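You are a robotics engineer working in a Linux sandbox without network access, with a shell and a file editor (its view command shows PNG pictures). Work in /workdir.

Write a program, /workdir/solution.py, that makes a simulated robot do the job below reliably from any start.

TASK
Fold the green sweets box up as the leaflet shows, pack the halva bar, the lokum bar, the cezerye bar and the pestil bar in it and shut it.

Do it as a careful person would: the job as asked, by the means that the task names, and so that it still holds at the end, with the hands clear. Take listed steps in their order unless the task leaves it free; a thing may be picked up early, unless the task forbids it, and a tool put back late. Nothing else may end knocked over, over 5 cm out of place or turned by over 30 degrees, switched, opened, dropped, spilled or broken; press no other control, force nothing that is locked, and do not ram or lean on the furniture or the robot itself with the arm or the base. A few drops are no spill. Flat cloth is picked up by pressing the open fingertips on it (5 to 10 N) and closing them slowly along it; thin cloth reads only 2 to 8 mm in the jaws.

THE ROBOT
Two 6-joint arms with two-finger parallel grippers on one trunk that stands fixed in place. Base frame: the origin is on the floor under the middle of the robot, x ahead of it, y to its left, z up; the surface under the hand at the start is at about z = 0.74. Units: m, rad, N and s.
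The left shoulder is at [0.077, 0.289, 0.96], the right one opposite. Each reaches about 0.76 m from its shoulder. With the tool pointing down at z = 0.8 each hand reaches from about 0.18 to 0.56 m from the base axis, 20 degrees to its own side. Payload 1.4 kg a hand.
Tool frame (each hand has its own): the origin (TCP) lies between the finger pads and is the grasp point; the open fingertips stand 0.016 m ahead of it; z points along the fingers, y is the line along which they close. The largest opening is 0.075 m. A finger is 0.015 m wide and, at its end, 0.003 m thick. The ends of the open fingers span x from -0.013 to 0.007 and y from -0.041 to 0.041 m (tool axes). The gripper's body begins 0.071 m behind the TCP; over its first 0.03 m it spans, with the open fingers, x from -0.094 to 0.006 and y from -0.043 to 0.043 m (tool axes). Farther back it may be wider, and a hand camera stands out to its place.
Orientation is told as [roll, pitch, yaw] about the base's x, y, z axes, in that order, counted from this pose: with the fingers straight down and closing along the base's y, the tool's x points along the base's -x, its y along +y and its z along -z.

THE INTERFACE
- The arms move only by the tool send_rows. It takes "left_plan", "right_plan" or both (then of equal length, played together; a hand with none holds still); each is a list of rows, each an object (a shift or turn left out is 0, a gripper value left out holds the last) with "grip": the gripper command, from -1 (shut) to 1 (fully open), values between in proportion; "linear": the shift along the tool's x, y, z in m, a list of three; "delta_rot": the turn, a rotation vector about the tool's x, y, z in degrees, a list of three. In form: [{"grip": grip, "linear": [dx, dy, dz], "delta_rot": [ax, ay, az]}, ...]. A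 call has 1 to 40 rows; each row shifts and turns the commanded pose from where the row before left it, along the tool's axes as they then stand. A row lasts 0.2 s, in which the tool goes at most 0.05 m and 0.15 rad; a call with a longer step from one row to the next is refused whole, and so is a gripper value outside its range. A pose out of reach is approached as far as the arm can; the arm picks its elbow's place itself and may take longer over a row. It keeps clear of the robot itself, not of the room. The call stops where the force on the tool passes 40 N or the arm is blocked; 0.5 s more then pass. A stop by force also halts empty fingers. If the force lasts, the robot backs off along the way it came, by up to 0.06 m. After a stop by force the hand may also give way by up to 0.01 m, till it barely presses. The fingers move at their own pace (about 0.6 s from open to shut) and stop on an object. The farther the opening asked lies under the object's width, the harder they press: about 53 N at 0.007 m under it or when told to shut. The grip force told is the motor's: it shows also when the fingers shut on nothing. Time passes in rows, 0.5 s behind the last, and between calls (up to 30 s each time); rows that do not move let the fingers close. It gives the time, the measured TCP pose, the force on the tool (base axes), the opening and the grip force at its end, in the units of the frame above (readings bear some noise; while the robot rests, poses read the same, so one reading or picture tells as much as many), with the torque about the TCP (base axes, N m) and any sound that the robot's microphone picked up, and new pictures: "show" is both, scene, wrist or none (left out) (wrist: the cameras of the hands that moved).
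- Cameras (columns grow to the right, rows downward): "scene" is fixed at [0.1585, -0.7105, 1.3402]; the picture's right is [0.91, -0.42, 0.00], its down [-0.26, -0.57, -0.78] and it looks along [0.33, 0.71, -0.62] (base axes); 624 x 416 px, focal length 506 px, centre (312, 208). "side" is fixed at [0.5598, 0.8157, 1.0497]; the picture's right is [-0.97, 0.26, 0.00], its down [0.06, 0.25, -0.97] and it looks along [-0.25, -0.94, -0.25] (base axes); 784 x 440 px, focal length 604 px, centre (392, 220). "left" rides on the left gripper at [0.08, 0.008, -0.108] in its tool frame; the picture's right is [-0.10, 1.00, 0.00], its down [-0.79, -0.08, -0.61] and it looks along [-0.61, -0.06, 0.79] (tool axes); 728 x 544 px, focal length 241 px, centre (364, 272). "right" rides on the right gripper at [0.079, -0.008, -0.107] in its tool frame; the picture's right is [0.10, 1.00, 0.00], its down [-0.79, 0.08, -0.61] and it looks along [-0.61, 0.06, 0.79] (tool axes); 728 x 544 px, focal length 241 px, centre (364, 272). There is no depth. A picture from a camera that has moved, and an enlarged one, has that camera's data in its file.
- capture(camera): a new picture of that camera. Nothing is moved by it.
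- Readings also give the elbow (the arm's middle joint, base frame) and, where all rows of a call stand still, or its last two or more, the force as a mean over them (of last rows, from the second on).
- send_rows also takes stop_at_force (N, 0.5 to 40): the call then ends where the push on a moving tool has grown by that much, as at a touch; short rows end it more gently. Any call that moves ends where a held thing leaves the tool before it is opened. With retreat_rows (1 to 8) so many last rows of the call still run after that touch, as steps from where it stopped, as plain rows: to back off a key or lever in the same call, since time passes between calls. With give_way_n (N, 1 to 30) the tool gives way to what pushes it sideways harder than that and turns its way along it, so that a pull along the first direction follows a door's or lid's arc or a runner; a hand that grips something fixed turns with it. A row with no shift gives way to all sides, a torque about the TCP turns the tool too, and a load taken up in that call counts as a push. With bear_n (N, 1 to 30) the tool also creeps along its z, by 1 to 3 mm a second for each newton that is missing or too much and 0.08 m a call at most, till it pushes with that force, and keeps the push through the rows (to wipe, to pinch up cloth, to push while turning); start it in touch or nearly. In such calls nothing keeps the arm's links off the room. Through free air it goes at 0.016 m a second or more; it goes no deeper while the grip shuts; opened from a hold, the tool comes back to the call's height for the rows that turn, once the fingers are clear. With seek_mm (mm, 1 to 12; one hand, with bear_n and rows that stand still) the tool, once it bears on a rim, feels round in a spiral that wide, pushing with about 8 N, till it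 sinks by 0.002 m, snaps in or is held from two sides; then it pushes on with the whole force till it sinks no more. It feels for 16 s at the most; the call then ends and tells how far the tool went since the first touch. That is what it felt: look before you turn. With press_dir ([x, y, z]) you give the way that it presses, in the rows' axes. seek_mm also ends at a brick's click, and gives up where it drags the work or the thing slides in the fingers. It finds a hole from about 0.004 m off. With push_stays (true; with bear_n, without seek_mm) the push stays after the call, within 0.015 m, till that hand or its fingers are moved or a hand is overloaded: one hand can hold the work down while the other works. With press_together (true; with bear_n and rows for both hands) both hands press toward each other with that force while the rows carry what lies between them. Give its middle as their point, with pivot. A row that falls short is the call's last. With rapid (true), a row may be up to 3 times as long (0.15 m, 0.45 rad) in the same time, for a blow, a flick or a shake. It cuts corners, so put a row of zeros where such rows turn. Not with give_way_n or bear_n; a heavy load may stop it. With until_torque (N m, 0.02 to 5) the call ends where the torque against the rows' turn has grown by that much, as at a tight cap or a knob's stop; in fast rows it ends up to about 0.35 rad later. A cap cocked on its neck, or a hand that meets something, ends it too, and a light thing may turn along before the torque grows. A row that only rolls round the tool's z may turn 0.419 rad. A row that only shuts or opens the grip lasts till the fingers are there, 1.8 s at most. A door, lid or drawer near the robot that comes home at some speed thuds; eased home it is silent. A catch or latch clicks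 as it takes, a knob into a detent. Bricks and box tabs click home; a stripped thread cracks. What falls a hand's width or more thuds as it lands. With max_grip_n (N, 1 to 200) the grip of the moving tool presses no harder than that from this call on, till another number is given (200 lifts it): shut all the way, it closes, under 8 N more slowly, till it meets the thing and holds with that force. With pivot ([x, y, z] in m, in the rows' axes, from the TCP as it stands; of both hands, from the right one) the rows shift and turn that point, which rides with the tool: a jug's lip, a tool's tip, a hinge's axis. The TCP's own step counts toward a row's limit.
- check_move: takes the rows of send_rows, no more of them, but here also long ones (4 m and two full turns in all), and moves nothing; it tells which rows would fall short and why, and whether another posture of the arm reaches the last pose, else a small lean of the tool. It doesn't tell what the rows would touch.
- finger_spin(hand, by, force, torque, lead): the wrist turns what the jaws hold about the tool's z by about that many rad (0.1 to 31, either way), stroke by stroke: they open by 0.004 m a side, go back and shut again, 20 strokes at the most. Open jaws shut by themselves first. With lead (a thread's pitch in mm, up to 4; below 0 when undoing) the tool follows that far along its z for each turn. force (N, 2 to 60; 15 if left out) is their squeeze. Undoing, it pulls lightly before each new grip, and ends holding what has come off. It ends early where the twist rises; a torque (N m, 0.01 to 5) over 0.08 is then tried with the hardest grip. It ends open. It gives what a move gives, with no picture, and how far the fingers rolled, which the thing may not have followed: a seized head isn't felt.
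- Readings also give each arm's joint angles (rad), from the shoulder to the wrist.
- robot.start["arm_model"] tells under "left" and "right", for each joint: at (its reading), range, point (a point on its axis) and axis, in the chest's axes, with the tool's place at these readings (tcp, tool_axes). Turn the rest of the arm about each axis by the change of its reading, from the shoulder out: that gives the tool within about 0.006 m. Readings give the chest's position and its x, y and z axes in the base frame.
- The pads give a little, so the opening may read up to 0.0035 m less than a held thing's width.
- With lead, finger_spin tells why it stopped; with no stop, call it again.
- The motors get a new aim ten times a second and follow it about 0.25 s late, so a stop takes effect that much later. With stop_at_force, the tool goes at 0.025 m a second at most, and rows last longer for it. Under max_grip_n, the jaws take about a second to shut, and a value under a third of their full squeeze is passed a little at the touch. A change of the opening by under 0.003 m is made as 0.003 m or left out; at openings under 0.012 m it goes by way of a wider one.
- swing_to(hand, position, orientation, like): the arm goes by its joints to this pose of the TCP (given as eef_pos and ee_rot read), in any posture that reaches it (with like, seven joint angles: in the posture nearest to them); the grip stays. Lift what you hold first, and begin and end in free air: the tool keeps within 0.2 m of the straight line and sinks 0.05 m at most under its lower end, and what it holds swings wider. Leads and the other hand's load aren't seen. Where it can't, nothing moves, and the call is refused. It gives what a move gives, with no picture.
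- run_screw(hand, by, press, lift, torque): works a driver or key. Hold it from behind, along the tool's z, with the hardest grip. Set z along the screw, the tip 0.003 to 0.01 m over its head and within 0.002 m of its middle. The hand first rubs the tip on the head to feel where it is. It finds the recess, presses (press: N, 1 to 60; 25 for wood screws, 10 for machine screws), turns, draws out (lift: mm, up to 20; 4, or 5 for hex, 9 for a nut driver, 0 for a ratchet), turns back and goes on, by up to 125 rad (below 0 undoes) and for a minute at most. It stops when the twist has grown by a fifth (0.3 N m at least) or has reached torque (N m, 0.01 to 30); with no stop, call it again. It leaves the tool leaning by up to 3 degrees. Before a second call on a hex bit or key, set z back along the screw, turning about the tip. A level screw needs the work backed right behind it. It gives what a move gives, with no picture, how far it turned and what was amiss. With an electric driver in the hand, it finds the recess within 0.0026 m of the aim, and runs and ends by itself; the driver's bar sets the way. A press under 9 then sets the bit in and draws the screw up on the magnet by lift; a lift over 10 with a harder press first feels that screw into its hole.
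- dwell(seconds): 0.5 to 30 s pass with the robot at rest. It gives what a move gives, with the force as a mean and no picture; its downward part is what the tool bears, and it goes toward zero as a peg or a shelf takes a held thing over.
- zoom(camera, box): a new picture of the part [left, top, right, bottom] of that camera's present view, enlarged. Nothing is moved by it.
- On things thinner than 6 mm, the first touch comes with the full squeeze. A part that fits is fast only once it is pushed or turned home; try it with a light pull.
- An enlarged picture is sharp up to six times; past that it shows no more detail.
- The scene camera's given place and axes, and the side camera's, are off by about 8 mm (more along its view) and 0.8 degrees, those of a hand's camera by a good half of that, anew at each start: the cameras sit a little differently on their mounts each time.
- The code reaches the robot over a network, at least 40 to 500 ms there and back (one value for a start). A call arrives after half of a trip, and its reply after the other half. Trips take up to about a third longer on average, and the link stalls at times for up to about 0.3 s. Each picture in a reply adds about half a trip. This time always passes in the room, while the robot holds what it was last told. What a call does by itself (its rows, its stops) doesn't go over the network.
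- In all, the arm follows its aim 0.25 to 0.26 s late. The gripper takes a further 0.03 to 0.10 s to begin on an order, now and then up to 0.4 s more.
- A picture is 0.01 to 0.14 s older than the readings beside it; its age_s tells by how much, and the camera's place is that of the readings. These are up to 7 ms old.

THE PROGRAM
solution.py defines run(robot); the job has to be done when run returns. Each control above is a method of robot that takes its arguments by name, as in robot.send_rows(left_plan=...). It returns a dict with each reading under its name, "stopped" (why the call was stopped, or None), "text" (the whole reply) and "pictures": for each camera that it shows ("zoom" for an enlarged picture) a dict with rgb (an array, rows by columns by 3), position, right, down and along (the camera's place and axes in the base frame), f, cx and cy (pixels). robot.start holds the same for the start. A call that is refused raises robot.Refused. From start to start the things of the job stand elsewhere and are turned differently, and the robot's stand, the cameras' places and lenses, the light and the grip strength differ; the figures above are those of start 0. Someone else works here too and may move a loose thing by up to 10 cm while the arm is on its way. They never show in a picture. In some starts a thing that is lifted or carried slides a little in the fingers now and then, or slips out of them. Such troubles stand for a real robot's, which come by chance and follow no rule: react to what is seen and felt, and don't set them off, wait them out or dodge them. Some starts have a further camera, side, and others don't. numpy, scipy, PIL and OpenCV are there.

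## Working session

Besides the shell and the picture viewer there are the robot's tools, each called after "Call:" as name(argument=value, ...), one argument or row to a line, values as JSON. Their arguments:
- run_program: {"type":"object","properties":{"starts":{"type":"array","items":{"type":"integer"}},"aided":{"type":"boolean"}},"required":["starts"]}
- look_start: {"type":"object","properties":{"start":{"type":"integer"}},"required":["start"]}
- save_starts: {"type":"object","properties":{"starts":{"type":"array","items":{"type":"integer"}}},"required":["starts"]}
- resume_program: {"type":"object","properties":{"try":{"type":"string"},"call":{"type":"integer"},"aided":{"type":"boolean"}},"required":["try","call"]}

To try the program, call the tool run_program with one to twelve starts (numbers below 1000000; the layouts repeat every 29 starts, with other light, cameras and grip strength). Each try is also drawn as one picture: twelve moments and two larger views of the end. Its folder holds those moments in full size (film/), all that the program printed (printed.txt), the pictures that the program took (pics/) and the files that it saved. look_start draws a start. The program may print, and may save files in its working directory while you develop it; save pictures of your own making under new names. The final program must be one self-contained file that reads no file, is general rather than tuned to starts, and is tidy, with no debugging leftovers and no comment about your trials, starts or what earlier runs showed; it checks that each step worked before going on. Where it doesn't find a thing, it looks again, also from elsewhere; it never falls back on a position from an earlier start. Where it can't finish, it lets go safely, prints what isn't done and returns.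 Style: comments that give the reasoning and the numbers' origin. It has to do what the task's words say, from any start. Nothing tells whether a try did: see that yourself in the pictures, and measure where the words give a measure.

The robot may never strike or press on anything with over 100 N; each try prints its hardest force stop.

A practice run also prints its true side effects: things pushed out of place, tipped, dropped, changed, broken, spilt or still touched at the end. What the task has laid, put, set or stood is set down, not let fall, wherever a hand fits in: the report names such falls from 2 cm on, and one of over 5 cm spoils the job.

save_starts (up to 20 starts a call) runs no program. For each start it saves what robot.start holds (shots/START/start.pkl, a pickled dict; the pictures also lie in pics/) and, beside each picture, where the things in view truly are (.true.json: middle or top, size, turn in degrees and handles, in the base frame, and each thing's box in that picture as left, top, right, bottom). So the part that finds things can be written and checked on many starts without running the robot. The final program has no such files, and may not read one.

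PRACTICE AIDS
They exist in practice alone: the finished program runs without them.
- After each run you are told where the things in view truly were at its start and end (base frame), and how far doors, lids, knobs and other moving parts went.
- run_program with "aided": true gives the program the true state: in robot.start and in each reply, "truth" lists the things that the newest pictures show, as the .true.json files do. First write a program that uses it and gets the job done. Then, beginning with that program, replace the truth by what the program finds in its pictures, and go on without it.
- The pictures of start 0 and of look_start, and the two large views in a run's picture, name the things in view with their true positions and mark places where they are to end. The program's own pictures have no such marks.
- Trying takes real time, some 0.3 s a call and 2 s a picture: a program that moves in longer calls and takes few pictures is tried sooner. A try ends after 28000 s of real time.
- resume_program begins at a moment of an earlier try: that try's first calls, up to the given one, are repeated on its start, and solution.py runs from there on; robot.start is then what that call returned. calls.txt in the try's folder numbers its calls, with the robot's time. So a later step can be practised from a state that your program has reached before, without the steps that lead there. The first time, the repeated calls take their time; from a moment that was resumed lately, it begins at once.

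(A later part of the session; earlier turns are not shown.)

Call:
run_program(
  starts=[1031,1032,1033,1034,1035,1036,1037,1038,1039,1040,1041,1042],
  aided=true,
)

```text
start 1031: the program ran to its end; ended at 2254 s after 1528 calls; force stops 0; side effects: none; picture: runs/109_start1031/film.png
truly, at the start (base frame, m): green sweets box middle [0.44, 0.028, 0.741], turned 2.0 degrees; halva bar middle [0.518, 0.425, 0.749], turned 56.0 degrees; green sweets box inside top [0.44, 0.03, 0.743], turned 2.0 degrees; lokum bar middle [0.415, 0.356, 0.749], turned -158.0 degrees; cezerye bar middle [0.44, -0.282, 0.749], turned 84.0 degrees; pestil bar middle [0.562, -0.302, 0.749], turned -83.0 degrees; green sweets box left lid wing middle [0.325, 0.2, 0.741], turned to 0.0 degrees (shut 90.0, open 0.0); green sweets box left front ear middle [0.325, -0.068, 0.741], turned to -0.0 degrees (shut 90.0, open 0.0); green sweets box lid middle [0.434, 0.201, 0.741], turned to -0.0 degrees (shut 90.0, open 0.0); green sweets box left back ear middle [0.318, 0.112, 0.741], turned to 0.0 degrees (shut 90.0, open 0.0); green sweets box lid flap middle [0.431, 0.28, 0.741], turned to 0.0 degrees (shut 90.0, open 0.0); green sweets box back wall middle [0.437, 0.117, 0.741], turned to -0.0 degrees (shut 90.0, open 0.0); green sweets box inner wall middle [0.445, -0.113, 0.741], turned to 0.0 degrees (shut 90.0, open 0.0); green sweets box left side middle [0.321, 0.023, 0.741], turned to 0.0 degrees (shut 90.0, open 0.0); green sweets box wall top middle [0.444, -0.087, 0.741], turned to -0.0 degrees (shut 90.0, open 0.0); green sweets box front wall middle [0.443, -0.061, 0.741], turned to -0.0 degrees (shut 90.0, open 0.0)
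truly, at the end (base frame, m): green sweets box middle [0.486, 0.021, 0.741], turned -7.0 degrees; green sweets box inside top [0.486, 0.023, 0.743], turned -7.0 degrees; cezerye bar middle [0.466, 0.034, 0.752], turned -100.0 degrees; green sweets box left back ear middle [0.423, 0.093, 0.764], turned to 89.4 degrees (shut 90.0, open 0.0); green sweets box left lid wing middle [0.395, 0.037, 0.767], turned to 89.7 degrees (shut 90.0, open 0.0); green sweets box left side middle [0.39, 0.033, 0.764], turned to 89.6 degrees (shut 90.0, open 0.0); green sweets box back wall middle [0.495, 0.088, 0.764], turned to 88.5 degrees (shut 90.0, open 0.0); green sweets box lid middle [0.487, 0.027, 0.784], turned to 94.2 degrees (shut 90.0, open 0.0); green sweets box wall top middle [0.478, -0.042, 0.787], turned to 86.7 degrees (shut 90.0, open 0.0); green sweets box front wall middle [0.477, -0.045, 0.764], turned to 89.4 degrees (shut 90.0, open 0.0); green sweets box inner wall middle [0.478, -0.038, 0.765], turned to 92.4 degrees (shut 90.0, open 0.0); green sweets box lid flap middle [0.479, -0.034, 0.762], turned to 85.6 degrees (shut 90.0, open 0.0); green sweets box right back ear middle [0.565, 0.075, 0.764], turned to 89.4 degrees (shut 90.0, open 0.0); green sweets box right front ear middle [0.545, -0.05, 0.764], turned to 89.6 degrees (shut 90.0, open 0.0); green sweets box right lid wing middle [0.578, 0.014, 0.767], turned to 90.1 degrees (shut 90.0, open 0.0); green sweets box right side middle [0.582, 0.009, 0.764], turned to 89.5 degrees (shut 90.0, open 0.0)
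truly, parts that move: green sweets box left lid wing turns from 90 (shut) to 0 (open) degrees: 0 at the start, 0 to 162.3 on the way, 89.7 at the end; green sweets box left front ear turns from 90 (shut) to 0 (open) degrees: -0 at the start, -24.4 to 164.4 on the way, 89.6 at the end; green sweets box lid turns from 90 (shut) to 0 (open) degrees: -0 at the start, -0.5 to 94.2 on the way, 94.2 at the end; green sweets box left back ear turns from 90 (shut) to 0 (open) degrees: 0 at the start, -24.4 to 159.7 on the way, 89.4 at the end; green sweets box lid flap turns from 90 (shut) to 0 (open) degrees: 0 at the start, -0.1 to 121.6 on the way, 85.6 at the end; green sweets box back wall turns from 90 (shut) to 0 (open) degrees: -0 at the start, -0.6 to 90.6 on the way, 88.5 at the end; green sweets box inner wall turns from 90 (shut) to 0 (open) degrees: 0 at the start, 0 to 126.4 on the way, 92.4 at the end; green sweets box left side turns from 90 (shut) to 0 (open) degrees: 0 at the start, 0 to 140.1 on the way, 89.6 at the end
{'side-': 2, 'side+ edge': 2, 'fear-': 3, 'bear+': 3, 'inner edge': 2, 'wing+': 2, 'halva': 2, 'cezerye back': 1}

start 1032: the program ran to its end; ended at 2354 s after 1473 calls; force stops 0; side effects: none; picture: runs/109_start1032/film.png
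truly, at the start (base frame, m): green sweets box middle [0.371, 0.039, 0.741], turned 6.0 degrees; halva bar middle [0.431, 0.532, 0.749], turned -130.0 degrees; green sweets box inside top [0.371, 0.041, 0.743], turned 6.0 degrees; lokum bar middle [0.4, 0.405, 0.749], turned 119.0 degrees; cezerye bar middle [0.315, -0.347, 0.749], turned 55.0 degrees; pestil bar middle [0.201, -0.226, 0.749], turned 33.0 degrees; green sweets box left lid wing middle [0.245, 0.203, 0.741], turned to 0.0 degrees (shut 90.0, open 0.0); green sweets box left back ear middle [0.244, 0.115, 0.741], turned to 0.0 degrees (shut 90.0, open 0.0); green sweets box lid middle [0.353, 0.211, 0.741], turned to -0.0 degrees (shut 90.0, open 0.0); green sweets box back wall middle [0.362, 0.128, 0.741], turned to -0.0 degrees (shut 90.0, open 0.0); green sweets box lid flap middle [0.345, 0.29, 0.741], turned to 0.0 degrees (shut 90.0, open 0.0); green sweets box left side middle [0.253, 0.027, 0.741], turned to 0.0 degrees (shut 90.0, open 0.0); green sweets box right lid wing middle [0.461, 0.225, 0.741], turned to 0.0 degrees (shut 90.0, open 0.0); green sweets box right back ear middle [0.48, 0.139, 0.741], turned to 0.0 degrees (shut 90.0, open 0.0); green sweets box right side middle [0.49, 0.051, 0.741], turned to 0.0 degrees (shut 90.0, open 0.0); green sweets box left front ear middle [0.263, -0.065, 0.741], turned to -0.0 degrees (shut 90.0, open 0.0)
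truly, at the end (base frame, m): green sweets box middle [0.35, 0.005, 0.741], turned -9.0 degrees; green sweets box inside top [0.351, 0.006, 0.743], turned -9.0 degrees; green sweets box left back ear middle [0.289, 0.078, 0.764], turned to 89.5 degrees (shut 90.0, open 0.0); green sweets box back wall middle [0.361, 0.071, 0.764], turned to 87.4 degrees (shut 90.0, open 0.0); green sweets box wall top middle [0.341, -0.058, 0.787], turned to 86.6 degrees (shut 90.0, open 0.0); green sweets box front wall middle [0.34, -0.061, 0.764], turned to 89.3 degrees (shut 90.0, open 0.0); green sweets box inner wall middle [0.341, -0.054, 0.765], turned to 92.5 degrees (shut 90.0, open 0.0); green sweets box left front ear middle [0.273, -0.048, 0.764], turned to 89.6 degrees (shut 90.0, open 0.0); green sweets box lid flap middle [0.342, -0.05, 0.764], turned to 84.9 degrees (shut 90.0, open 0.0); green sweets box right front ear middle [0.408, -0.068, 0.764], turned to 89.6 degrees (shut 90.0, open 0.0); green sweets box left lid wing middle [0.26, 0.023, 0.767], turned to 90.5 degrees (shut 90.0, open 0.0); green sweets box lid middle [0.351, 0.012, 0.784], turned to 94.8 degrees (shut 90.0, open 0.0); green sweets box left side middle [0.255, 0.019, 0.764], turned to 89.6 degrees (shut 90.0, open 0.0); green sweets box right side middle [0.446, -0.01, 0.764], turned to 89.6 degrees (shut 90.0, open 0.0)
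truly, parts that move: green sweets box left lid wing turns from 90 (shut) to 0 (open) degrees: 0 at the start, 0 to 166.7 on the way, 90.5 at the end; green sweets box left back ear turns from 90 (shut) to 0 (open) degrees: 0 at the start, -30.6 to 157.2 on the way, 89.5 at the end; green sweets box lid turns from 90 (shut) to 0 (open) degrees: -0 at the start, -1.6 to 94.8 on the way, 94.8 at the end; green sweets box back wall turns from 90 (shut) to 0 (open) degrees: -0 at the start, -0.6 to 90.6 on the way, 87.4 at the end; green sweets box lid flap turns from 90 (shut) to 0 (open) degrees: 0 at the start, 0 to 133.5 on the way, 84.9 at the end; green sweets box left side turns from 90 (shut) to 0 (open) degrees: 0 at the start, 0 to 142.2 on the way, 89.6 at the end; green sweets box right lid wing turns from 90 (shut) to 0 (open) degrees: 0 at the start, 0 to 167.6 on the way, 94.8 at the end; green sweets box right back ear turns from 90 (shut) to 0 (open) degrees: 0 at the start, -16.6 to 161.7 on the way, 90.1 at the end
{'side-': 2, 'fear+': 2, 'wing+': 3, 'wing-': 2, 'cezerye back': 1, 'pestil': 4}

start 1033: the program ran to its end; ended at 3184 s after 1930 calls; force stops 0; side effects: none; picture: runs/109_start1033/film.png
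truly, at the start (base frame, m): green sweets box middle [0.477, 0.039, 0.741], turned 6.0 degrees; halva bar middle [0.52, 0.463, 0.749], turned 97.0 degrees; green sweets box inside top [0.477, 0.04, 0.743], turned 6.0 degrees; lokum bar middle [0.456, 0.358, 0.749], turned -45.0 degrees; cezerye bar middle [0.442, -0.283, 0.749], turned -79.0 degrees; pestil bar middle [0.658, -0.283, 0.749], turned 36.0 degrees; green sweets box left lid wing middle [0.351, 0.203, 0.741], turned to 0.0 degrees (shut 90.0, open 0.0); green sweets box left back ear middle [0.349, 0.115, 0.741], turned to 0.0 degrees (shut 90.0, open 0.0); green sweets box lid middle [0.459, 0.211, 0.741], turned to -0.0 degrees (shut 90.0, open 0.0); green sweets box back wall middle [0.468, 0.127, 0.741], turned to -0.0 degrees (shut 90.0, open 0.0); green sweets box lid flap middle [0.451, 0.29, 0.741], turned to 0.0 degrees (shut 90.0, open 0.0); green sweets box left front ear middle [0.368, -0.065, 0.741], turned to -0.0 degrees (shut 90.0, open 0.0); green sweets box left side middle [0.358, 0.027, 0.741], turned to 0.0 degrees (shut 90.0, open 0.0); green sweets box right lid wing middle [0.567, 0.225, 0.741], turned to 0.0 degrees (shut 90.0, open 0.0); green sweets box inner wall middle [0.491, -0.101, 0.741], turned to 0.0 degrees (shut 90.0, open 0.0); green sweets box wall top middle [0.488, -0.076, 0.741], turned to -0.0 degrees (shut 90.0, open 0.0)
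truly, at the end (base frame, m): green sweets box middle [0.464, 0.011, 0.741], turned 19.0 degrees; halva bar middle [0.538, 0.034, 0.752], turned -72.0 degrees; green sweets box inside top [0.463, 0.013, 0.743], turned 19.0 degrees; lokum bar middle [0.484, 0.024, 0.752], turned -70.0 degrees; cezerye bar middle [0.447, 0.014, 0.752], turned -75.0 degrees; pestil bar middle [0.405, -0.004, 0.752], turned -71.0 degrees; green sweets box lid middle [0.436, 0.092, 0.838], turned to 47.0 degrees (shut 90.0, open 0.0); green sweets box left lid wing middle [0.354, 0.046, 0.838], turned to 89.2 degrees (shut 90.0, open 0.0); green sweets box lid flap middle [0.445, 0.066, 0.9], turned to 77.2 degrees (shut 90.0, open 0.0); green sweets box back wall middle [0.437, 0.088, 0.759], turned to 51.7 degrees (shut 90.0, open 0.0); green sweets box left back ear middle [0.376, 0.049, 0.764], turned to 88.3 degrees (shut 90.0, open 0.0); green sweets box left front ear middle [0.42, -0.071, 0.764], turned to 89.6 degrees (shut 90.0, open 0.0); green sweets box right lid wing middle [0.528, 0.105, 0.838], turned to 93.1 degrees (shut 90.0, open 0.0); green sweets box right back ear middle [0.51, 0.094, 0.763], turned to 89.2 degrees (shut 90.0, open 0.0); green sweets box left side middle [0.372, -0.02, 0.764], turned to 89.9 degrees (shut 90.0, open 0.0); green sweets box wall top middle [0.484, -0.049, 0.786], turned to 91.1 degrees (shut 90.0, open 0.0)
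truly, parts that move: green sweets box left lid wing turns from 90 (shut) to 0 (open) degrees: 0 at the start, 0 to 157.3 on the way, 89.2 at the end; green sweets box left back ear turns from 90 (shut) to 0 (open) degrees: 0 at the start, -39.3 to 158.3 on the way, 88.3 at the end; green sweets box lid turns from 90 (shut) to 0 (open) degrees: -0 at the start, -4 to 80.4 on the way, 47 at the end; green sweets box back wall turns from 90 (shut) to 0 (open) degrees: -0 at the start, -0.8 to 90.8 on the way, 51.7 at the end; green sweets box lid flap turns from 90 (shut) to 0 (open) degrees: 0 at the start, 0 to 141.5 on the way, 77.2 at the end; green sweets box left front ear turns from 90 (shut) to 0 (open) degrees: -0 at the start, -39.3 to 154.1 on the way, 89.6 at the end; green sweets box left side turns from 90 (shut) to 0 (open) degrees: 0 at the start, 0 to 146.4 on the way, 89.9 at the end; green sweets box right lid wing turns from 90 (shut) to 0 (open) degrees: 0 at the start, 0 to 172 on the way, 93.1 at the end
{'side-': 2, 'fear-': 2, 'roll': 2, 'flap edge': 2, 'flap': 3, 'wing+ edge': 2, 'wing- edge': 2, 'lokum': 5, 'cezerye back': 1, 'pestil': 2, 'lift': 2, 'raise': 2, 'shut': 4, 'flap again': 2}

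start 1034: the program ran to its end; ended at 1921 s after 1298 calls; force stops 1, the hardest at 40 N; side effects: none; picture: runs/109_start1034/film.png
truly, at the start (base frame, m): green sweets box middle [0.434, -0.166, 0.741], turned 13.0 degrees; halva bar middle [0.344, 0.216, 0.749], turned -124.0 degrees; green sweets box inside top [0.434, -0.165, 0.743], turned 13.0 degrees; lokum bar middle [0.306, 0.319, 0.749], turned -19.0 degrees; cezerye bar middle [0.463, -0.431, 0.749], turned 146.0 degrees; pestil bar middle [0.662, -0.386, 0.749], turned 99.0 degrees; green sweets box left front ear middle [0.339, -0.283, 0.741], turned to -0.0 degrees (shut 90.0, open 0.0); green sweets box left lid wing middle [0.289, -0.019, 0.741], turned to 0.0 degrees (shut 90.0, open 0.0); green sweets box left side middle [0.318, -0.193, 0.741], turned to 0.0 degrees (shut 90.0, open 0.0); green sweets box front wall middle [0.454, -0.253, 0.741], turned to -0.0 degrees (shut 90.0, open 0.0); green sweets box wall top middle [0.46, -0.279, 0.741], turned to -0.0 degrees (shut 90.0, open 0.0); green sweets box lid flap middle [0.377, 0.08, 0.741], turned to 0.0 degrees (shut 90.0, open 0.0); green sweets box inner wall middle [0.466, -0.303, 0.741], turned to 0.0 degrees (shut 90.0, open 0.0); green sweets box lid middle [0.395, 0.002, 0.741], turned to -0.0 degrees (shut 90.0, open 0.0); green sweets box left back ear middle [0.298, -0.107, 0.741], turned to 0.0 degrees (shut 90.0, open 0.0); green sweets box back wall middle [0.414, -0.079, 0.741], turned to -0.0 degrees (shut 90.0, open 0.0)
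truly, at the end (base frame, m): green sweets box middle [0.404, -0.097, 0.741], turned 39.0 degrees; green sweets box inside top [0.403, -0.095, 0.743], turned 39.0 degrees; cezerye bar middle [0.387, -0.105, 0.752], turned 129.0 degrees; pestil bar middle [0.363, -0.134, 0.752], turned 129.0 degrees; green sweets box left side middle [0.329, -0.158, 0.764], turned to 89.4 degrees (shut 90.0, open 0.0); green sweets box left lid wing middle [0.33, -0.151, 0.768], turned to 89.6 degrees (shut 90.0, open 0.0); green sweets box wall top middle [0.444, -0.146, 0.787], turned to 90.3 degrees (shut 90.0, open 0.0); green sweets box front wall middle [0.446, -0.149, 0.764], turned to 89.3 degrees (shut 90.0, open 0.0); green sweets box lid flap middle [0.439, -0.14, 0.766], turned to 85.7 degrees (shut 90.0, open 0.0); green sweets box inner wall middle [0.442, -0.143, 0.764], turned to 88.8 degrees (shut 90.0, open 0.0); green sweets box lid middle [0.4, -0.091, 0.785], turned to 93.9 degrees (shut 90.0, open 0.0); green sweets box back wall middle [0.362, -0.044, 0.764], turned to 87.3 degrees (shut 90.0, open 0.0); green sweets box right front ear middle [0.497, -0.103, 0.764], turned to 89.6 degrees (shut 90.0, open 0.0); green sweets box right back ear middle [0.42, -0.003, 0.764], turned to 89.4 degrees (shut 90.0, open 0.0); green sweets box right side middle [0.48, -0.036, 0.764], turned to 89.4 degrees (shut 90.0, open 0.0)
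truly, parts that move: green sweets box left front ear turns from 90 (shut) to 0 (open) degrees: -0 at the start, -36.9 to 154.7 on the way, 89.6 at the end; green sweets box left lid wing turns from 90 (shut) to 0 (open) degrees: 0 at the start, 0 to 161.7 on the way, 89.6 at the end; green sweets box left side turns from 90 (shut) to 0 (open) degrees: 0 at the start, 0 to 145 on the way, 89.4 at the end; green sweets box front wall turns from 90 (shut) to 0 (open) degrees: -0 at the start, -0.1 to 91.1 on the way, 89.3 at the end; green sweets box wall top turns from 90 (shut) to 0 (open) degrees: -0 at the start, -0 to 92.9 on the way, 90.3 at the end; green sweets box lid flap turns from 90 (shut) to 0 (open) degrees: 0 at the start, 0 to 128.7 on the way, 85.7 at the end; green sweets box inner wall turns from 90 (shut) to 0 (open) degrees: 0 at the start, 0 to 124.6 on the way, 88.8 at the end; green sweets box lid turns from 90 (shut) to 0 (open) degrees: -0 at the start, -1.9 to 93.9 on the way, 93.9 at the end
{'side-': 2, 'bear+': 2, 'wing- edge': 2, 'wing-': 3, 'cezerye back': 1, 'pestil': 2, 'lift': 2}

start 1035: the program ran to its end; ended at 2009 s after 1259 calls; force stops 0; side effects: none; picture: runs/109_start1035/film.png
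truly, at the start (base frame, m): green sweets box middle [0.354, -0.071, 0.741], turned 0.0 degrees; halva bar middle [0.273, 0.258, 0.749], turned -1.0 degrees; green sweets box inside top [0.354, -0.069, 0.743], turned 0.0 degrees; lokum bar middle [0.446, 0.293, 0.749], turned 77.0 degrees; cezerye bar middle [0.25, -0.302, 0.749], turned -4.0 degrees; pestil bar middle [0.401, -0.289, 0.749], turned -174.0 degrees; green sweets box wall top middle [0.354, -0.186, 0.741], turned to -0.0 degrees (shut 90.0, open 0.0); green sweets box inner wall middle [0.354, -0.212, 0.741], turned to 0.0 degrees (shut 90.0, open 0.0); green sweets box front wall middle [0.354, -0.16, 0.741], turned to -0.0 degrees (shut 90.0, open 0.0); green sweets box left front ear middle [0.235, -0.163, 0.741], turned to -0.0 degrees (shut 90.0, open 0.0); green sweets box right front ear middle [0.473, -0.163, 0.741], turned to -0.0 degrees (shut 90.0, open 0.0); green sweets box left side middle [0.235, -0.071, 0.741], turned to 0.0 degrees (shut 90.0, open 0.0); green sweets box lid middle [0.354, 0.102, 0.741], turned to -0.0 degrees (shut 90.0, open 0.0); green sweets box left lid wing middle [0.245, 0.105, 0.741], turned to 0.0 degrees (shut 90.0, open 0.0); green sweets box lid flap middle [0.354, 0.182, 0.741], turned to 0.0 degrees (shut 90.0, open 0.0); green sweets box right side middle [0.473, -0.071, 0.741], turned to 0.0 degrees (shut 90.0, open 0.0)
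truly, at the end (base frame, m): green sweets box middle [0.354, -0.009, 0.741], turned -23.0 degrees; green sweets box inside top [0.354, -0.007, 0.743], turned -23.0 degrees; pestil bar middle [0.301, 0.022, 0.752], turned -113.0 degrees; green sweets box wall top middle [0.329, -0.068, 0.787], turned to 87.8 degrees (shut 90.0, open 0.0); green sweets box right front ear middle [0.392, -0.094, 0.764], turned to 89.6 degrees (shut 90.0, open 0.0); green sweets box front wall middle [0.328, -0.071, 0.764], turned to 89.3 degrees (shut 90.0, open 0.0); green sweets box inner wall middle [0.331, -0.064, 0.765], turned to 91.3 degrees (shut 90.0, open 0.0); green sweets box lid flap middle [0.333, -0.06, 0.763], turned to 84.7 degrees (shut 90.0, open 0.0); green sweets box left front ear middle [0.267, -0.041, 0.764], turned to 89.6 degrees (shut 90.0, open 0.0); green sweets box back wall middle [0.38, 0.053, 0.764], turned to 87.4 degrees (shut 90.0, open 0.0); green sweets box left lid wing middle [0.271, 0.031, 0.767], turned to 89.8 degrees (shut 90.0, open 0.0); green sweets box left side middle [0.265, 0.028, 0.764], turned to 89.7 degrees (shut 90.0, open 0.0); green sweets box right side middle [0.443, -0.046, 0.764], turned to 89.7 degrees (shut 90.0, open 0.0); green sweets box lid middle [0.356, -0.002, 0.784], turned to 94.9 degrees (shut 90.0, open 0.0); green sweets box right back ear middle [0.444, 0.022, 0.764], turned to 89.5 degrees (shut 90.0, open 0.0); leaflet middle [0.621, -0.108, 0.873], turned -100.0 degrees
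truly, parts that move: green sweets box wall top turns from 90 (shut) to 0 (open) degrees: -0 at the start, -0 to 92.4 on the way, 87.8 at the end; green sweets box inner wall turns from 90 (shut) to 0 (open) degrees: 0 at the start, 0 to 124.8 on the way, 91.3 at the end; green sweets box front wall turns from 90 (shut) to 0 (open) degrees: -0 at the start, -0.1 to 91 on the way, 89.3 at the end; green sweets box left front ear turns from 90 (shut) to 0 (open) degrees: -0 at the start, -12 to 156.5 on the way, 89.6 at the end; green sweets box right front ear turns from 90 (shut) to 0 (open) degrees: -0 at the start, -11.8 to 159.4 on the way, 89.6 at the end; green sweets box left side turns from 90 (shut) to 0 (open) degrees: 0 at the start, 0 to 138.3 on the way, 89.7 at the end; green sweets box lid turns from 90 (shut) to 0 (open) degrees: -0 at the start, -0.1 to 95 on the way, 94.9 at the end; green sweets box left lid wing turns from 90 (shut) to 0 (open) degrees: 0 at the start, 0 to 159.2 on the way, 89.8 at the end
{'side-': 2, 'flap': 2, 'wing-': 2, 'cezerye back': 1}

start 1036: the program ran to its end; ended at 2335 s after 1315 calls; force stops 0; side effects: none; picture: runs/109_start1036/film.png
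truly, at the start (base frame, m): green sweets box middle [0.339, -0.004, 0.741], turned -11.0 degrees; halva bar middle [0.364, 0.465, 0.749], turned -83.0 degrees; green sweets box inside top [0.339, -0.002, 0.743], turned -11.0 degrees; lokum bar middle [0.552, 0.309, 0.749], turned -67.0 degrees; cezerye bar middle [0.268, -0.252, 0.749], turned -125.0 degrees; pestil bar middle [0.49, -0.262, 0.749], turned -21.0 degrees; green sweets box front wall middle [0.322, -0.091, 0.741], turned to -0.0 degrees (shut 90.0, open 0.0); green sweets box wall top middle [0.317, -0.117, 0.741], turned to -0.0 degrees (shut 90.0, open 0.0); green sweets box inner wall middle [0.312, -0.142, 0.741], turned to 0.0 degrees (shut 90.0, open 0.0); green sweets box left front ear middle [0.204, -0.071, 0.741], turned to -0.0 degrees (shut 90.0, open 0.0); green sweets box right front ear middle [0.438, -0.116, 0.741], turned to -0.0 degrees (shut 90.0, open 0.0); green sweets box left lid wing middle [0.265, 0.19, 0.741], turned to 0.0 degrees (shut 90.0, open 0.0); green sweets box left side middle [0.222, 0.019, 0.741], turned to 0.0 degrees (shut 90.0, open 0.0); green sweets box left back ear middle [0.239, 0.106, 0.741], turned to 0.0 degrees (shut 90.0, open 0.0); green sweets box right side middle [0.456, -0.026, 0.741], turned to 0.0 degrees (shut 90.0, open 0.0); green sweets box lid middle [0.372, 0.167, 0.741], turned to -0.0 degrees (shut 90.0, open 0.0)
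truly, at the end (base frame, m): green sweets box middle [0.382, 0.046, 0.741], turned -21.0 degrees; green sweets box inside top [0.382, 0.048, 0.743], turned -21.0 degrees; pestil bar middle [0.327, 0.069, 0.752], turned 69.0 degrees; green sweets box left back ear middle [0.338, 0.131, 0.764], turned to 89.4 degrees (shut 90.0, open 0.0); green sweets box left lid wing middle [0.297, 0.083, 0.767], turned to 89.0 degrees (shut 90.0, open 0.0); green sweets box left side middle [0.291, 0.08, 0.764], turned to 89.7 degrees (shut 90.0, open 0.0); green sweets box back wall middle [0.406, 0.109, 0.764], turned to 87.4 degrees (shut 90.0, open 0.0); green sweets box lid middle [0.384, 0.053, 0.784], turned to 95.3 degrees (shut 90.0, open 0.0); green sweets box wall top middle [0.359, -0.013, 0.787], turned to 89.8 degrees (shut 90.0, open 0.0); green sweets box front wall middle [0.358, -0.017, 0.764], turned to 89.3 degrees (shut 90.0, open 0.0); green sweets box right front ear middle [0.423, -0.037, 0.764], turned to 89.6 degrees (shut 90.0, open 0.0); green sweets box inner wall middle [0.361, -0.01, 0.764], turned to 89.3 degrees (shut 90.0, open 0.0); green sweets box lid flap middle [0.362, -0.006, 0.762], turned to 84.2 degrees (shut 90.0, open 0.0); green sweets box right back ear middle [0.471, 0.08, 0.764], turned to 89.4 degrees (shut 90.0, open 0.0); green sweets box left front ear middle [0.296, 0.011, 0.764], turned to 89.6 degrees (shut 90.0, open 0.0); green sweets box right lid wing middle [0.469, 0.018, 0.767], turned to 92.4 degrees (shut 90.0, open 0.0)
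truly, parts that move: green sweets box front wall turns from 90 (shut) to 0 (open) degrees: -0 at the start, -0.1 to 90.7 on the way, 89.3 at the end; green sweets box wall top turns from 90 (shut) to 0 (open) degrees: -0 at the start, -0 to 92.2 on the way, 89.8 at the end; green sweets box inner wall turns from 90 (shut) to 0 (open) degrees: 0 at the start, 0 to 133.7 on the way, 89.3 at the end; green sweets box left front ear turns from 90 (shut) to 0 (open) degrees: -0 at the start, -33 to 157.4 on the way, 89.6 at the end; green sweets box right front ear turns from 90 (shut) to 0 (open) degrees: -0 at the start, -38.5 to 155.8 on the way, 89.6 at the end; green sweets box left lid wing turns from 90 (shut) to 0 (open) degrees: 0 at the start, 0 to 157.6 on the way, 89 at the end; green sweets box left side turns from 90 (shut) to 0 (open) degrees: 0 at the start, 0 to 141.7 on the way, 89.7 at the end; green sweets box left back ear turns from 90 (shut) to 0 (open) degrees: 0 at the start, -33 to 156.5 on the way, 89.4 at the end
{'side+ edge': 2, 'side+': 2, 'side-': 2, 'wing+': 2, 'cezerye back': 1}

start 1037: the program ran to its end; ended at 2254 s after 1378 calls; force stops 0; side effects: none; picture: runs/109_start1037/film.png
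truly, at the start (base frame, m): green sweets box middle [0.29, 0.142, 0.741], turned -142.0 degrees; halva bar middle [0.202, 0.334, 0.749], turned 172.0 degrees; green sweets box inside top [0.291, 0.14, 0.743], turned -142.0 degrees; lokum bar middle [0.386, 0.383, 0.749], turned 65.0 degrees; cezerye bar middle [0.193, -0.14, 0.749], turned -54.0 degrees; pestil bar middle [0.367, -0.245, 0.749], turned 173.0 degrees; green sweets box right back ear middle [0.251, -0.001, 0.741], turned to 0.0 degrees (shut 90.0, open 0.0); green sweets box left front ear middle [0.327, 0.287, 0.741], turned to -0.0 degrees (shut 90.0, open 0.0); green sweets box right lid wing middle [0.313, -0.064, 0.741], turned to 0.0 degrees (shut 90.0, open 0.0); green sweets box front wall middle [0.235, 0.212, 0.741], turned to -0.0 degrees (shut 90.0, open 0.0); green sweets box wall top middle [0.219, 0.232, 0.741], turned to -0.0 degrees (shut 90.0, open 0.0); green sweets box left side middle [0.384, 0.215, 0.741], turned to 0.0 degrees (shut 90.0, open 0.0); green sweets box inner wall middle [0.203, 0.252, 0.741], turned to 0.0 degrees (shut 90.0, open 0.0); green sweets box right side middle [0.196, 0.068, 0.741], turned to 0.0 degrees (shut 90.0, open 0.0); green sweets box back wall middle [0.345, 0.071, 0.741], turned to -0.0 degrees (shut 90.0, open 0.0); green sweets box lid middle [0.397, 0.005, 0.741], turned to -0.0 degrees (shut 90.0, open 0.0)
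truly, at the end (base frame, m): green sweets box middle [0.317, 0.084, 0.741], turned -151.0 degrees; green sweets box inside top [0.317, 0.083, 0.743], turned -151.0 degrees; green sweets box wall top middle [0.286, 0.14, 0.787], turned to 88.9 degrees (shut 90.0, open 0.0); green sweets box front wall middle [0.284, 0.143, 0.764], turned to 89.3 degrees (shut 90.0, open 0.0); green sweets box inner wall middle [0.288, 0.136, 0.765], turned to 90.2 degrees (shut 90.0, open 0.0); green sweets box lid flap middle [0.29, 0.133, 0.762], turned to 84.6 degrees (shut 90.0, open 0.0); green sweets box left side middle [0.401, 0.131, 0.764], turned to 89.7 degrees (shut 90.0, open 0.0); green sweets box lid middle [0.32, 0.079, 0.783], turned to 95.1 degrees (shut 90.0, open 0.0); green sweets box left lid wing middle [0.399, 0.125, 0.766], turned to 89.7 degrees (shut 90.0, open 0.0); green sweets box right lid wing middle [0.239, 0.035, 0.766], turned to 90.3 degrees (shut 90.0, open 0.0); green sweets box right side middle [0.232, 0.037, 0.764], turned to 89.7 degrees (shut 90.0, open 0.0); green sweets box left back ear middle [0.41, 0.064, 0.764], turned to 89.4 degrees (shut 90.0, open 0.0); green sweets box back wall middle [0.35, 0.025, 0.764], turned to 87.9 degrees (shut 90.0, open 0.0); green sweets box right back ear middle [0.285, -0.006, 0.764], turned to 89.4 degrees (shut 90.0, open 0.0)
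truly, parts that move: green sweets box right back ear turns from 90 (shut) to 0 (open) degrees: 0 at the start, -22.9 to 158.4 on the way, 89.4 at the end; green sweets box left front ear turns from 90 (shut) to 0 (open) degrees: -0 at the start, -41.2 to 156.2 on the way, 89.6 at the end; green sweets box right lid wing turns from 90 (shut) to 0 (open) degrees: 0 at the start, 0 to 164.7 on the way, 90.3 at the end; green sweets box front wall turns from 90 (shut) to 0 (open) degrees: -0 at the start, -0.1 to 90.7 on the way, 89.3 at the end; green sweets box wall top turns from 90 (shut) to 0 (open) degrees: -0 at the start, -0 to 90.7 on the way, 88.9 at the end; green sweets box left side turns from 90 (shut) to 0 (open) degrees: 0 at the start, 0 to 147.7 on the way, 89.7 at the end; green sweets box inner wall turns from 90 (shut) to 0 (open) degrees: 0 at the start, 0 to 128.2 on the way, 90.2 at the end; green sweets box right side turns from 90 (shut) to 0 (open) degrees: 0 at the start, 0 to 140.8 on the way, 89.7 at the end
{'side+': 2, 'seat': 2, 'wing+': 3, 'halva': 2, 'cezerye': 6, 'cezerye back': 1}

start 1038: the program ran to its end; ended at 2340 s after 1255 calls; force stops 0; side effects: none; picture: runs/109_start1038/film.png
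truly, at the start (base frame, m): green sweets box middle [0.358, 0.125, 0.741], turned -167.0 degrees; halva bar middle [0.373, 0.373, 0.749], turned 5.0 degrees; green sweets box inside top [0.359, 0.123, 0.743], turned -167.0 degrees; lokum bar middle [0.224, 0.419, 0.749], turned 78.0 degrees; cezerye bar middle [0.353, -0.224, 0.749], turned 30.0 degrees; pestil bar middle [0.193, -0.212, 0.749], turned 116.0 degrees; green sweets box right back ear middle [0.263, 0.011, 0.741], turned to 0.0 degrees (shut 90.0, open 0.0); green sweets box right lid wing middle [0.293, -0.072, 0.741], turned to 0.0 degrees (shut 90.0, open 0.0); green sweets box inner wall middle [0.325, 0.261, 0.741], turned to 0.0 degrees (shut 90.0, open 0.0); green sweets box wall top middle [0.331, 0.237, 0.741], turned to -0.0 degrees (shut 90.0, open 0.0); green sweets box front wall middle [0.337, 0.211, 0.741], turned to -0.0 degrees (shut 90.0, open 0.0); green sweets box left front ear middle [0.452, 0.242, 0.741], turned to -0.0 degrees (shut 90.0, open 0.0); green sweets box back wall middle [0.379, 0.038, 0.741], turned to -0.0 degrees (shut 90.0, open 0.0); green sweets box right side middle [0.242, 0.097, 0.741], turned to 0.0 degrees (shut 90.0, open 0.0); green sweets box lid middle [0.398, -0.044, 0.741], turned to -0.0 degrees (shut 90.0, open 0.0); green sweets box lid flap middle [0.417, -0.121, 0.741], turned to 0.0 degrees (shut 90.0, open 0.0)
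truly, at the end (base frame, m): green sweets box middle [0.409, 0.098, 0.741], turned 150.0 degrees; green sweets box right side middle [0.325, 0.146, 0.764], turned to 89.6 degrees (shut 90.0, open 0.0); green sweets box right lid wing middle [0.326, 0.14, 0.767], turned to 89.2 degrees (shut 90.0, open 0.0); green sweets box wall top middle [0.44, 0.153, 0.787], turned to 89.9 degrees (shut 90.0, open 0.0); green sweets box front wall middle [0.442, 0.156, 0.764], turned to 89.3 degrees (shut 90.0, open 0.0); green sweets box inner wall middle [0.438, 0.15, 0.764], turned to 89.2 degrees (shut 90.0, open 0.0); green sweets box lid flap middle [0.436, 0.146, 0.763], turned to 84.5 degrees (shut 90.0, open 0.0); green sweets box lid middle [0.405, 0.092, 0.784], turned to 95.1 degrees (shut 90.0, open 0.0); green sweets box right back ear middle [0.315, 0.078, 0.764], turned to 89.4 degrees (shut 90.0, open 0.0); green sweets box back wall middle [0.375, 0.039, 0.764], turned to 87.4 degrees (shut 90.0, open 0.0); green sweets box left lid wing middle [0.485, 0.048, 0.767], turned to 92.5 degrees (shut 90.0, open 0.0); green sweets box left side middle [0.492, 0.05, 0.764], turned to 89.6 degrees (shut 90.0, open 0.0); green sweets box left back ear middle [0.439, 0.007, 0.764], turned to 89.4 degrees (shut 90.0, open 0.0); leaflet middle [0.661, -0.062, 0.873], turned -94.0 degrees
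truly, parts that move: green sweets box right back ear turns from 90 (shut) to 0 (open) degrees: 0 at the start, -18.6 to 158.3 on the way, 89.4 at the end; green sweets box right lid wing turns from 90 (shut) to 0 (open) degrees: 0 at the start, 0 to 165.2 on the way, 89.2 at the end; green sweets box inner wall turns from 90 (shut) to 0 (open) degrees: 0 at the start, -0.1 to 125.9 on the way, 89.2 at the end; green sweets box wall top turns from 90 (shut) to 0 (open) degrees: -0 at the start, -0 to 91.9 on the way, 89.9 at the end; green sweets box front wall turns from 90 (shut) to 0 (open) degrees: -0 at the start, -0.1 to 90.7 on the way, 89.3 at the end; green sweets box left front ear turns from 90 (shut) to 0 (open) degrees: -0 at the start, -50.9 to 158 on the way, 89.6 at the end; green sweets box back wall turns from 90 (shut) to 0 (open) degrees: -0 at the start, -0.4 to 90.7 on the way, 87.4 at the end; green sweets box right side turns from 90 (shut) to 0 (open) degrees: 0 at the start, 0 to 139.8 on the way, 89.6 at the end
{'side+ edge': 2, 'side+': 2, 'flap': 2, 'wing+': 2, 'wing-': 2, 'cezerye back': 1, 'pestil': 2}

start 1039: the program ran to its end; ended at 1772 s after 1280 calls; force stops 0; side effects: none; picture: runs/109_start1039/film.png
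truly, at the start (base frame, m): green sweets box middle [0.412, -0.051, 0.741], turned -15.0 degrees; halva bar middle [0.478, 0.307, 0.749], turned -2.0 degrees; green sweets box inside top [0.412, -0.049, 0.743], turned -15.0 degrees; lokum bar middle [0.28, 0.181, 0.749], turned 53.0 degrees; cezerye bar middle [0.381, -0.36, 0.749], turned -2.0 degrees; pestil bar middle [0.526, -0.306, 0.749], turned -121.0 degrees; green sweets box inner wall middle [0.375, -0.186, 0.741], turned to 0.0 degrees (shut 90.0, open 0.0); green sweets box wall top middle [0.382, -0.162, 0.741], turned to -0.0 degrees (shut 90.0, open 0.0); green sweets box front wall middle [0.388, -0.137, 0.741], turned to -0.0 degrees (shut 90.0, open 0.0); green sweets box left front ear middle [0.273, -0.108, 0.741], turned to -0.0 degrees (shut 90.0, open 0.0); green sweets box right front ear middle [0.503, -0.171, 0.741], turned to -0.0 degrees (shut 90.0, open 0.0); green sweets box left side middle [0.297, -0.019, 0.741], turned to 0.0 degrees (shut 90.0, open 0.0); green sweets box right side middle [0.527, -0.082, 0.741], turned to 0.0 degrees (shut 90.0, open 0.0); green sweets box back wall middle [0.436, 0.035, 0.741], turned to -0.0 degrees (shut 90.0, open 0.0); green sweets box left back ear middle [0.321, 0.066, 0.741], turned to 0.0 degrees (shut 90.0, open 0.0); green sweets box left lid wing middle [0.354, 0.148, 0.741], turned to 0.0 degrees (shut 90.0, open 0.0)
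truly, at the end (base frame, m): green sweets box middle [0.375, -0.104, 0.741], turned -47.0 degrees; green sweets box inside top [0.376, -0.103, 0.743], turned -47.0 degrees; cezerye bar middle [0.371, -0.085, 0.752], turned 39.0 degrees; pestil bar middle [0.338, -0.056, 0.752], turned -138.0 degrees; green sweets box right front ear middle [0.374, -0.197, 0.764], turned to 89.6 degrees (shut 90.0, open 0.0); green sweets box wall top middle [0.328, -0.147, 0.786], turned to 93.6 degrees (shut 90.0, open 0.0); green sweets box front wall middle [0.326, -0.149, 0.764], turned to 89.4 degrees (shut 90.0, open 0.0); green sweets box inner wall middle [0.331, -0.144, 0.764], turned to 85.5 degrees (shut 90.0, open 0.0); green sweets box lid flap middle [0.335, -0.141, 0.762], turned to 84.2 degrees (shut 90.0, open 0.0); green sweets box right side middle [0.441, -0.175, 0.764], turned to 89.7 degrees (shut 90.0, open 0.0); green sweets box right lid wing middle [0.441, -0.169, 0.766], turned to 89.3 degrees (shut 90.0, open 0.0); green sweets box lid middle [0.38, -0.099, 0.783], turned to 95.4 degrees (shut 90.0, open 0.0); green sweets box right back ear middle [0.47, -0.114, 0.764], turned to 89.4 degrees (shut 90.0, open 0.0); green sweets box left lid wing middle [0.317, -0.033, 0.766], turned to 90.6 degrees (shut 90.0, open 0.0); green sweets box left side middle [0.31, -0.033, 0.764], turned to 89.7 degrees (shut 90.0, open 0.0); green sweets box back wall middle [0.425, -0.058, 0.764], turned to 87.6 degrees (shut 90.0, open 0.0)
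truly, parts that move: green sweets box inner wall turns from 90 (shut) to 0 (open) degrees: 0 at the start, -0.1 to 108.8 on the way, 85.5 at the end; green sweets box wall top turns from 90 (shut) to 0 (open) degrees: -0 at the start, -0 to 97.7 on the way, 93.6 at the end; green sweets box front wall turns from 90 (shut) to 0 (open) degrees: -0 at the start, -0.1 to 90.6 on the way, 89.4 at the end; green sweets box left front ear turns from 90 (shut) to 0 (open) degrees: -0 at the start, -34.3 to 155 on the way, 89.6 at the end; green sweets box right front ear turns from 90 (shut) to 0 (open) degrees: -0 at the start, -38.2 to 157 on the way, 89.6 at the end; green sweets box left side turns from 90 (shut) to 0 (open) degrees: 0 at the start, 0 to 145.3 on the way, 89.7 at the end; green sweets box right side turns from 90 (shut) to 0 (open) degrees: 0 at the start, 0 to 146.2 on the way, 89.7 at the end; green sweets box back wall turns from 90 (shut) to 0 (open) degrees: -0 at the start, -0.4 to 90.6 on the way, 87.6 at the end
{'side-': 2, 'roll': 2, 'flap edge': 2, 'wing-': 2, 'cezerye back': 1}

start 1040: the program ran to its end; ended at 2089 s after 1335 calls; force stops 1, the hardest at 40 N; side effects: none; picture: runs/109_start1040/film.png
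truly, at the start (base frame, m): green sweets box middle [0.417, -0.028, 0.741], turned 2.0 degrees; halva bar middle [0.299, 0.36, 0.749], turned 133.0 degrees; green sweets box inside top [0.417, -0.026, 0.743], turned 2.0 degrees; lokum bar middle [0.394, 0.46, 0.749], turned -14.0 degrees; cezerye bar middle [0.319, -0.235, 0.749], turned -159.0 degrees; pestil bar middle [0.51, -0.257, 0.749], turned 19.0 degrees; green sweets box left front ear middle [0.301, -0.124, 0.741], turned to -0.0 degrees (shut 90.0, open 0.0); green sweets box left side middle [0.298, -0.033, 0.741], turned to 0.0 degrees (shut 90.0, open 0.0); green sweets box front wall middle [0.42, -0.117, 0.741], turned to -0.0 degrees (shut 90.0, open 0.0); green sweets box wall top middle [0.421, -0.143, 0.741], turned to -0.0 degrees (shut 90.0, open 0.0); green sweets box inner wall middle [0.422, -0.168, 0.741], turned to 0.0 degrees (shut 90.0, open 0.0); green sweets box left back ear middle [0.294, 0.056, 0.741], turned to 0.0 degrees (shut 90.0, open 0.0); green sweets box lid flap middle [0.407, 0.225, 0.741], turned to 0.0 degrees (shut 90.0, open 0.0); green sweets box left lid wing middle [0.301, 0.144, 0.741], turned to 0.0 degrees (shut 90.0, open 0.0); green sweets box lid middle [0.41, 0.145, 0.741], turned to -0.0 degrees (shut 90.0, open 0.0); green sweets box back wall middle [0.413, 0.061, 0.741], turned to -0.0 degrees (shut 90.0, open 0.0)
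truly, at the end (base frame, m): green sweets box middle [0.456, -0.065, 0.741], turned -20.0 degrees; green sweets box inside top [0.457, -0.063, 0.743], turned -20.0 degrees; cezerye bar middle [0.519, -0.081, 0.752], turned -111.0 degrees; pestil bar middle [0.403, -0.043, 0.752], turned 69.0 degrees; green sweets box wall top middle [0.435, -0.124, 0.786], turned to 92.8 degrees (shut 90.0, open 0.0); green sweets box front wall middle [0.434, -0.128, 0.764], turned to 89.4 degrees (shut 90.0, open 0.0); green sweets box inner wall middle [0.436, -0.121, 0.764], turned to 86.3 degrees (shut 90.0, open 0.0); green sweets box lid flap middle [0.438, -0.117, 0.762], turned to 84.1 degrees (shut 90.0, open 0.0); green sweets box right front ear middle [0.499, -0.148, 0.764], turned to 89.6 degrees (shut 90.0, open 0.0); green sweets box left side middle [0.366, -0.032, 0.764], turned to 89.7 degrees (shut 90.0, open 0.0); green sweets box lid middle [0.459, -0.058, 0.783], turned to 95.5 degrees (shut 90.0, open 0.0); green sweets box left lid wing middle [0.372, -0.028, 0.766], turned to 89.5 degrees (shut 90.0, open 0.0); green sweets box right side middle [0.547, -0.098, 0.764], turned to 89.7 degrees (shut 90.0, open 0.0); green sweets box right lid wing middle [0.544, -0.091, 0.766], turned to 91.3 degrees (shut 90.0, open 0.0); green sweets box back wall middle [0.48, -0.001, 0.764], turned to 87.4 degrees (shut 90.0, open 0.0)
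truly, parts that move: green sweets box left front ear turns from 90 (shut) to 0 (open) degrees: -0 at the start, -24.3 to 154.2 on the way, 89.6 at the end; green sweets box left side turns from 90 (shut) to 0 (open) degrees: 0 at the start, 0 to 142.2 on the way, 89.7 at the end; green sweets box front wall turns from 90 (shut) to 0 (open) degrees: -0 at the start, -0.1 to 90.6 on the way, 89.4 at the end; green sweets box wall top turns from 90 (shut) to 0 (open) degrees: -0 at the start, -0.1 to 93.1 on the way, 92.8 at the end; green sweets box inner wall turns from 90 (shut) to 0 (open) degrees: 0 at the start, 0 to 110.2 on the way, 86.3 at the end; green sweets box left back ear turns from 90 (shut) to 0 (open) degrees: 0 at the start, -24.3 to 157.7 on the way, 89.4 at the end; green sweets box lid flap turns from 90 (shut) to 0 (open) degrees: 0 at the start, 0 to 131.3 on the way, 84.1 at the end; green sweets box left lid wing turns from 90 (shut) to 0 (open) degrees: 0 at the start, 0 to 156.3 on the way, 89.5 at the end
{'side-': 2, 'side+ edge': 2, 'side+': 2, 'fear+': 2, 'bear+': 2, 'flap edge': 3, 'flap': 3, 'wing-': 2, 'cezerye back': 1}

start 1041: the program ran to its end; ended at 1904 s after 1218 calls; force stops 0; side effects: none; picture: runs/109_start1041/film.png
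truly, at the start (base frame, m): green sweets box middle [0.468, 0.022, 0.741], turned -8.0 degrees; halva bar middle [0.643, 0.425, 0.749], turned 109.0 degrees; green sweets box inside top [0.469, 0.024, 0.743], turned -8.0 degrees; lokum bar middle [0.44, 0.372, 0.749], turned 54.0 degrees; cezerye bar middle [0.331, -0.144, 0.749], turned -78.0 degrees; pestil bar middle [0.614, -0.188, 0.749], turned 35.0 degrees; green sweets box left lid wing middle [0.386, 0.212, 0.741], turned to 0.0 degrees (shut 90.0, open 0.0); green sweets box lid flap middle [0.505, 0.272, 0.741], turned to 0.0 degrees (shut 90.0, open 0.0); green sweets box lid middle [0.493, 0.194, 0.741], turned to -0.0 degrees (shut 90.0, open 0.0); green sweets box left back ear middle [0.363, 0.127, 0.741], turned to 0.0 degrees (shut 90.0, open 0.0); green sweets box back wall middle [0.481, 0.111, 0.741], turned to -0.0 degrees (shut 90.0, open 0.0); green sweets box left side middle [0.35, 0.039, 0.741], turned to 0.0 degrees (shut 90.0, open 0.0); green sweets box right lid wing middle [0.601, 0.181, 0.741], turned to 0.0 degrees (shut 90.0, open 0.0); green sweets box right back ear middle [0.599, 0.093, 0.741], turned to 0.0 degrees (shut 90.0, open 0.0); green sweets box left front ear middle [0.337, -0.051, 0.741], turned to -0.0 degrees (shut 90.0, open 0.0); green sweets box right side middle [0.586, 0.005, 0.741], turned to 0.0 degrees (shut 90.0, open 0.0)
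truly, at the end (base frame, m): green sweets box middle [0.466, 0.04, 0.741], turned 11.0 degrees; green sweets box inside top [0.466, 0.042, 0.743], turned 11.0 degrees; green sweets box left back ear middle [0.384, 0.089, 0.764], turned to 89.4 degrees (shut 90.0, open 0.0); green sweets box back wall middle [0.453, 0.107, 0.764], turned to 87.4 degrees (shut 90.0, open 0.0); green sweets box left lid wing middle [0.375, 0.028, 0.766], turned to 89.5 degrees (shut 90.0, open 0.0); green sweets box left side middle [0.372, 0.022, 0.764], turned to 89.7 degrees (shut 90.0, open 0.0); green sweets box left front ear middle [0.412, -0.035, 0.764], turned to 89.6 degrees (shut 90.0, open 0.0); green sweets box lid middle [0.465, 0.047, 0.783], turned to 95.6 degrees (shut 90.0, open 0.0); green sweets box wall top middle [0.479, -0.022, 0.787], turned to 88.9 degrees (shut 90.0, open 0.0); green sweets box front wall middle [0.479, -0.025, 0.764], turned to 89.3 degrees (shut 90.0, open 0.0); green sweets box inner wall middle [0.478, -0.018, 0.765], turned to 90.2 degrees (shut 90.0, open 0.0); green sweets box lid flap middle [0.477, -0.014, 0.762], turned to 84.0 degrees (shut 90.0, open 0.0); green sweets box right side middle [0.561, 0.059, 0.764], turned to 89.7 degrees (shut 90.0, open 0.0)
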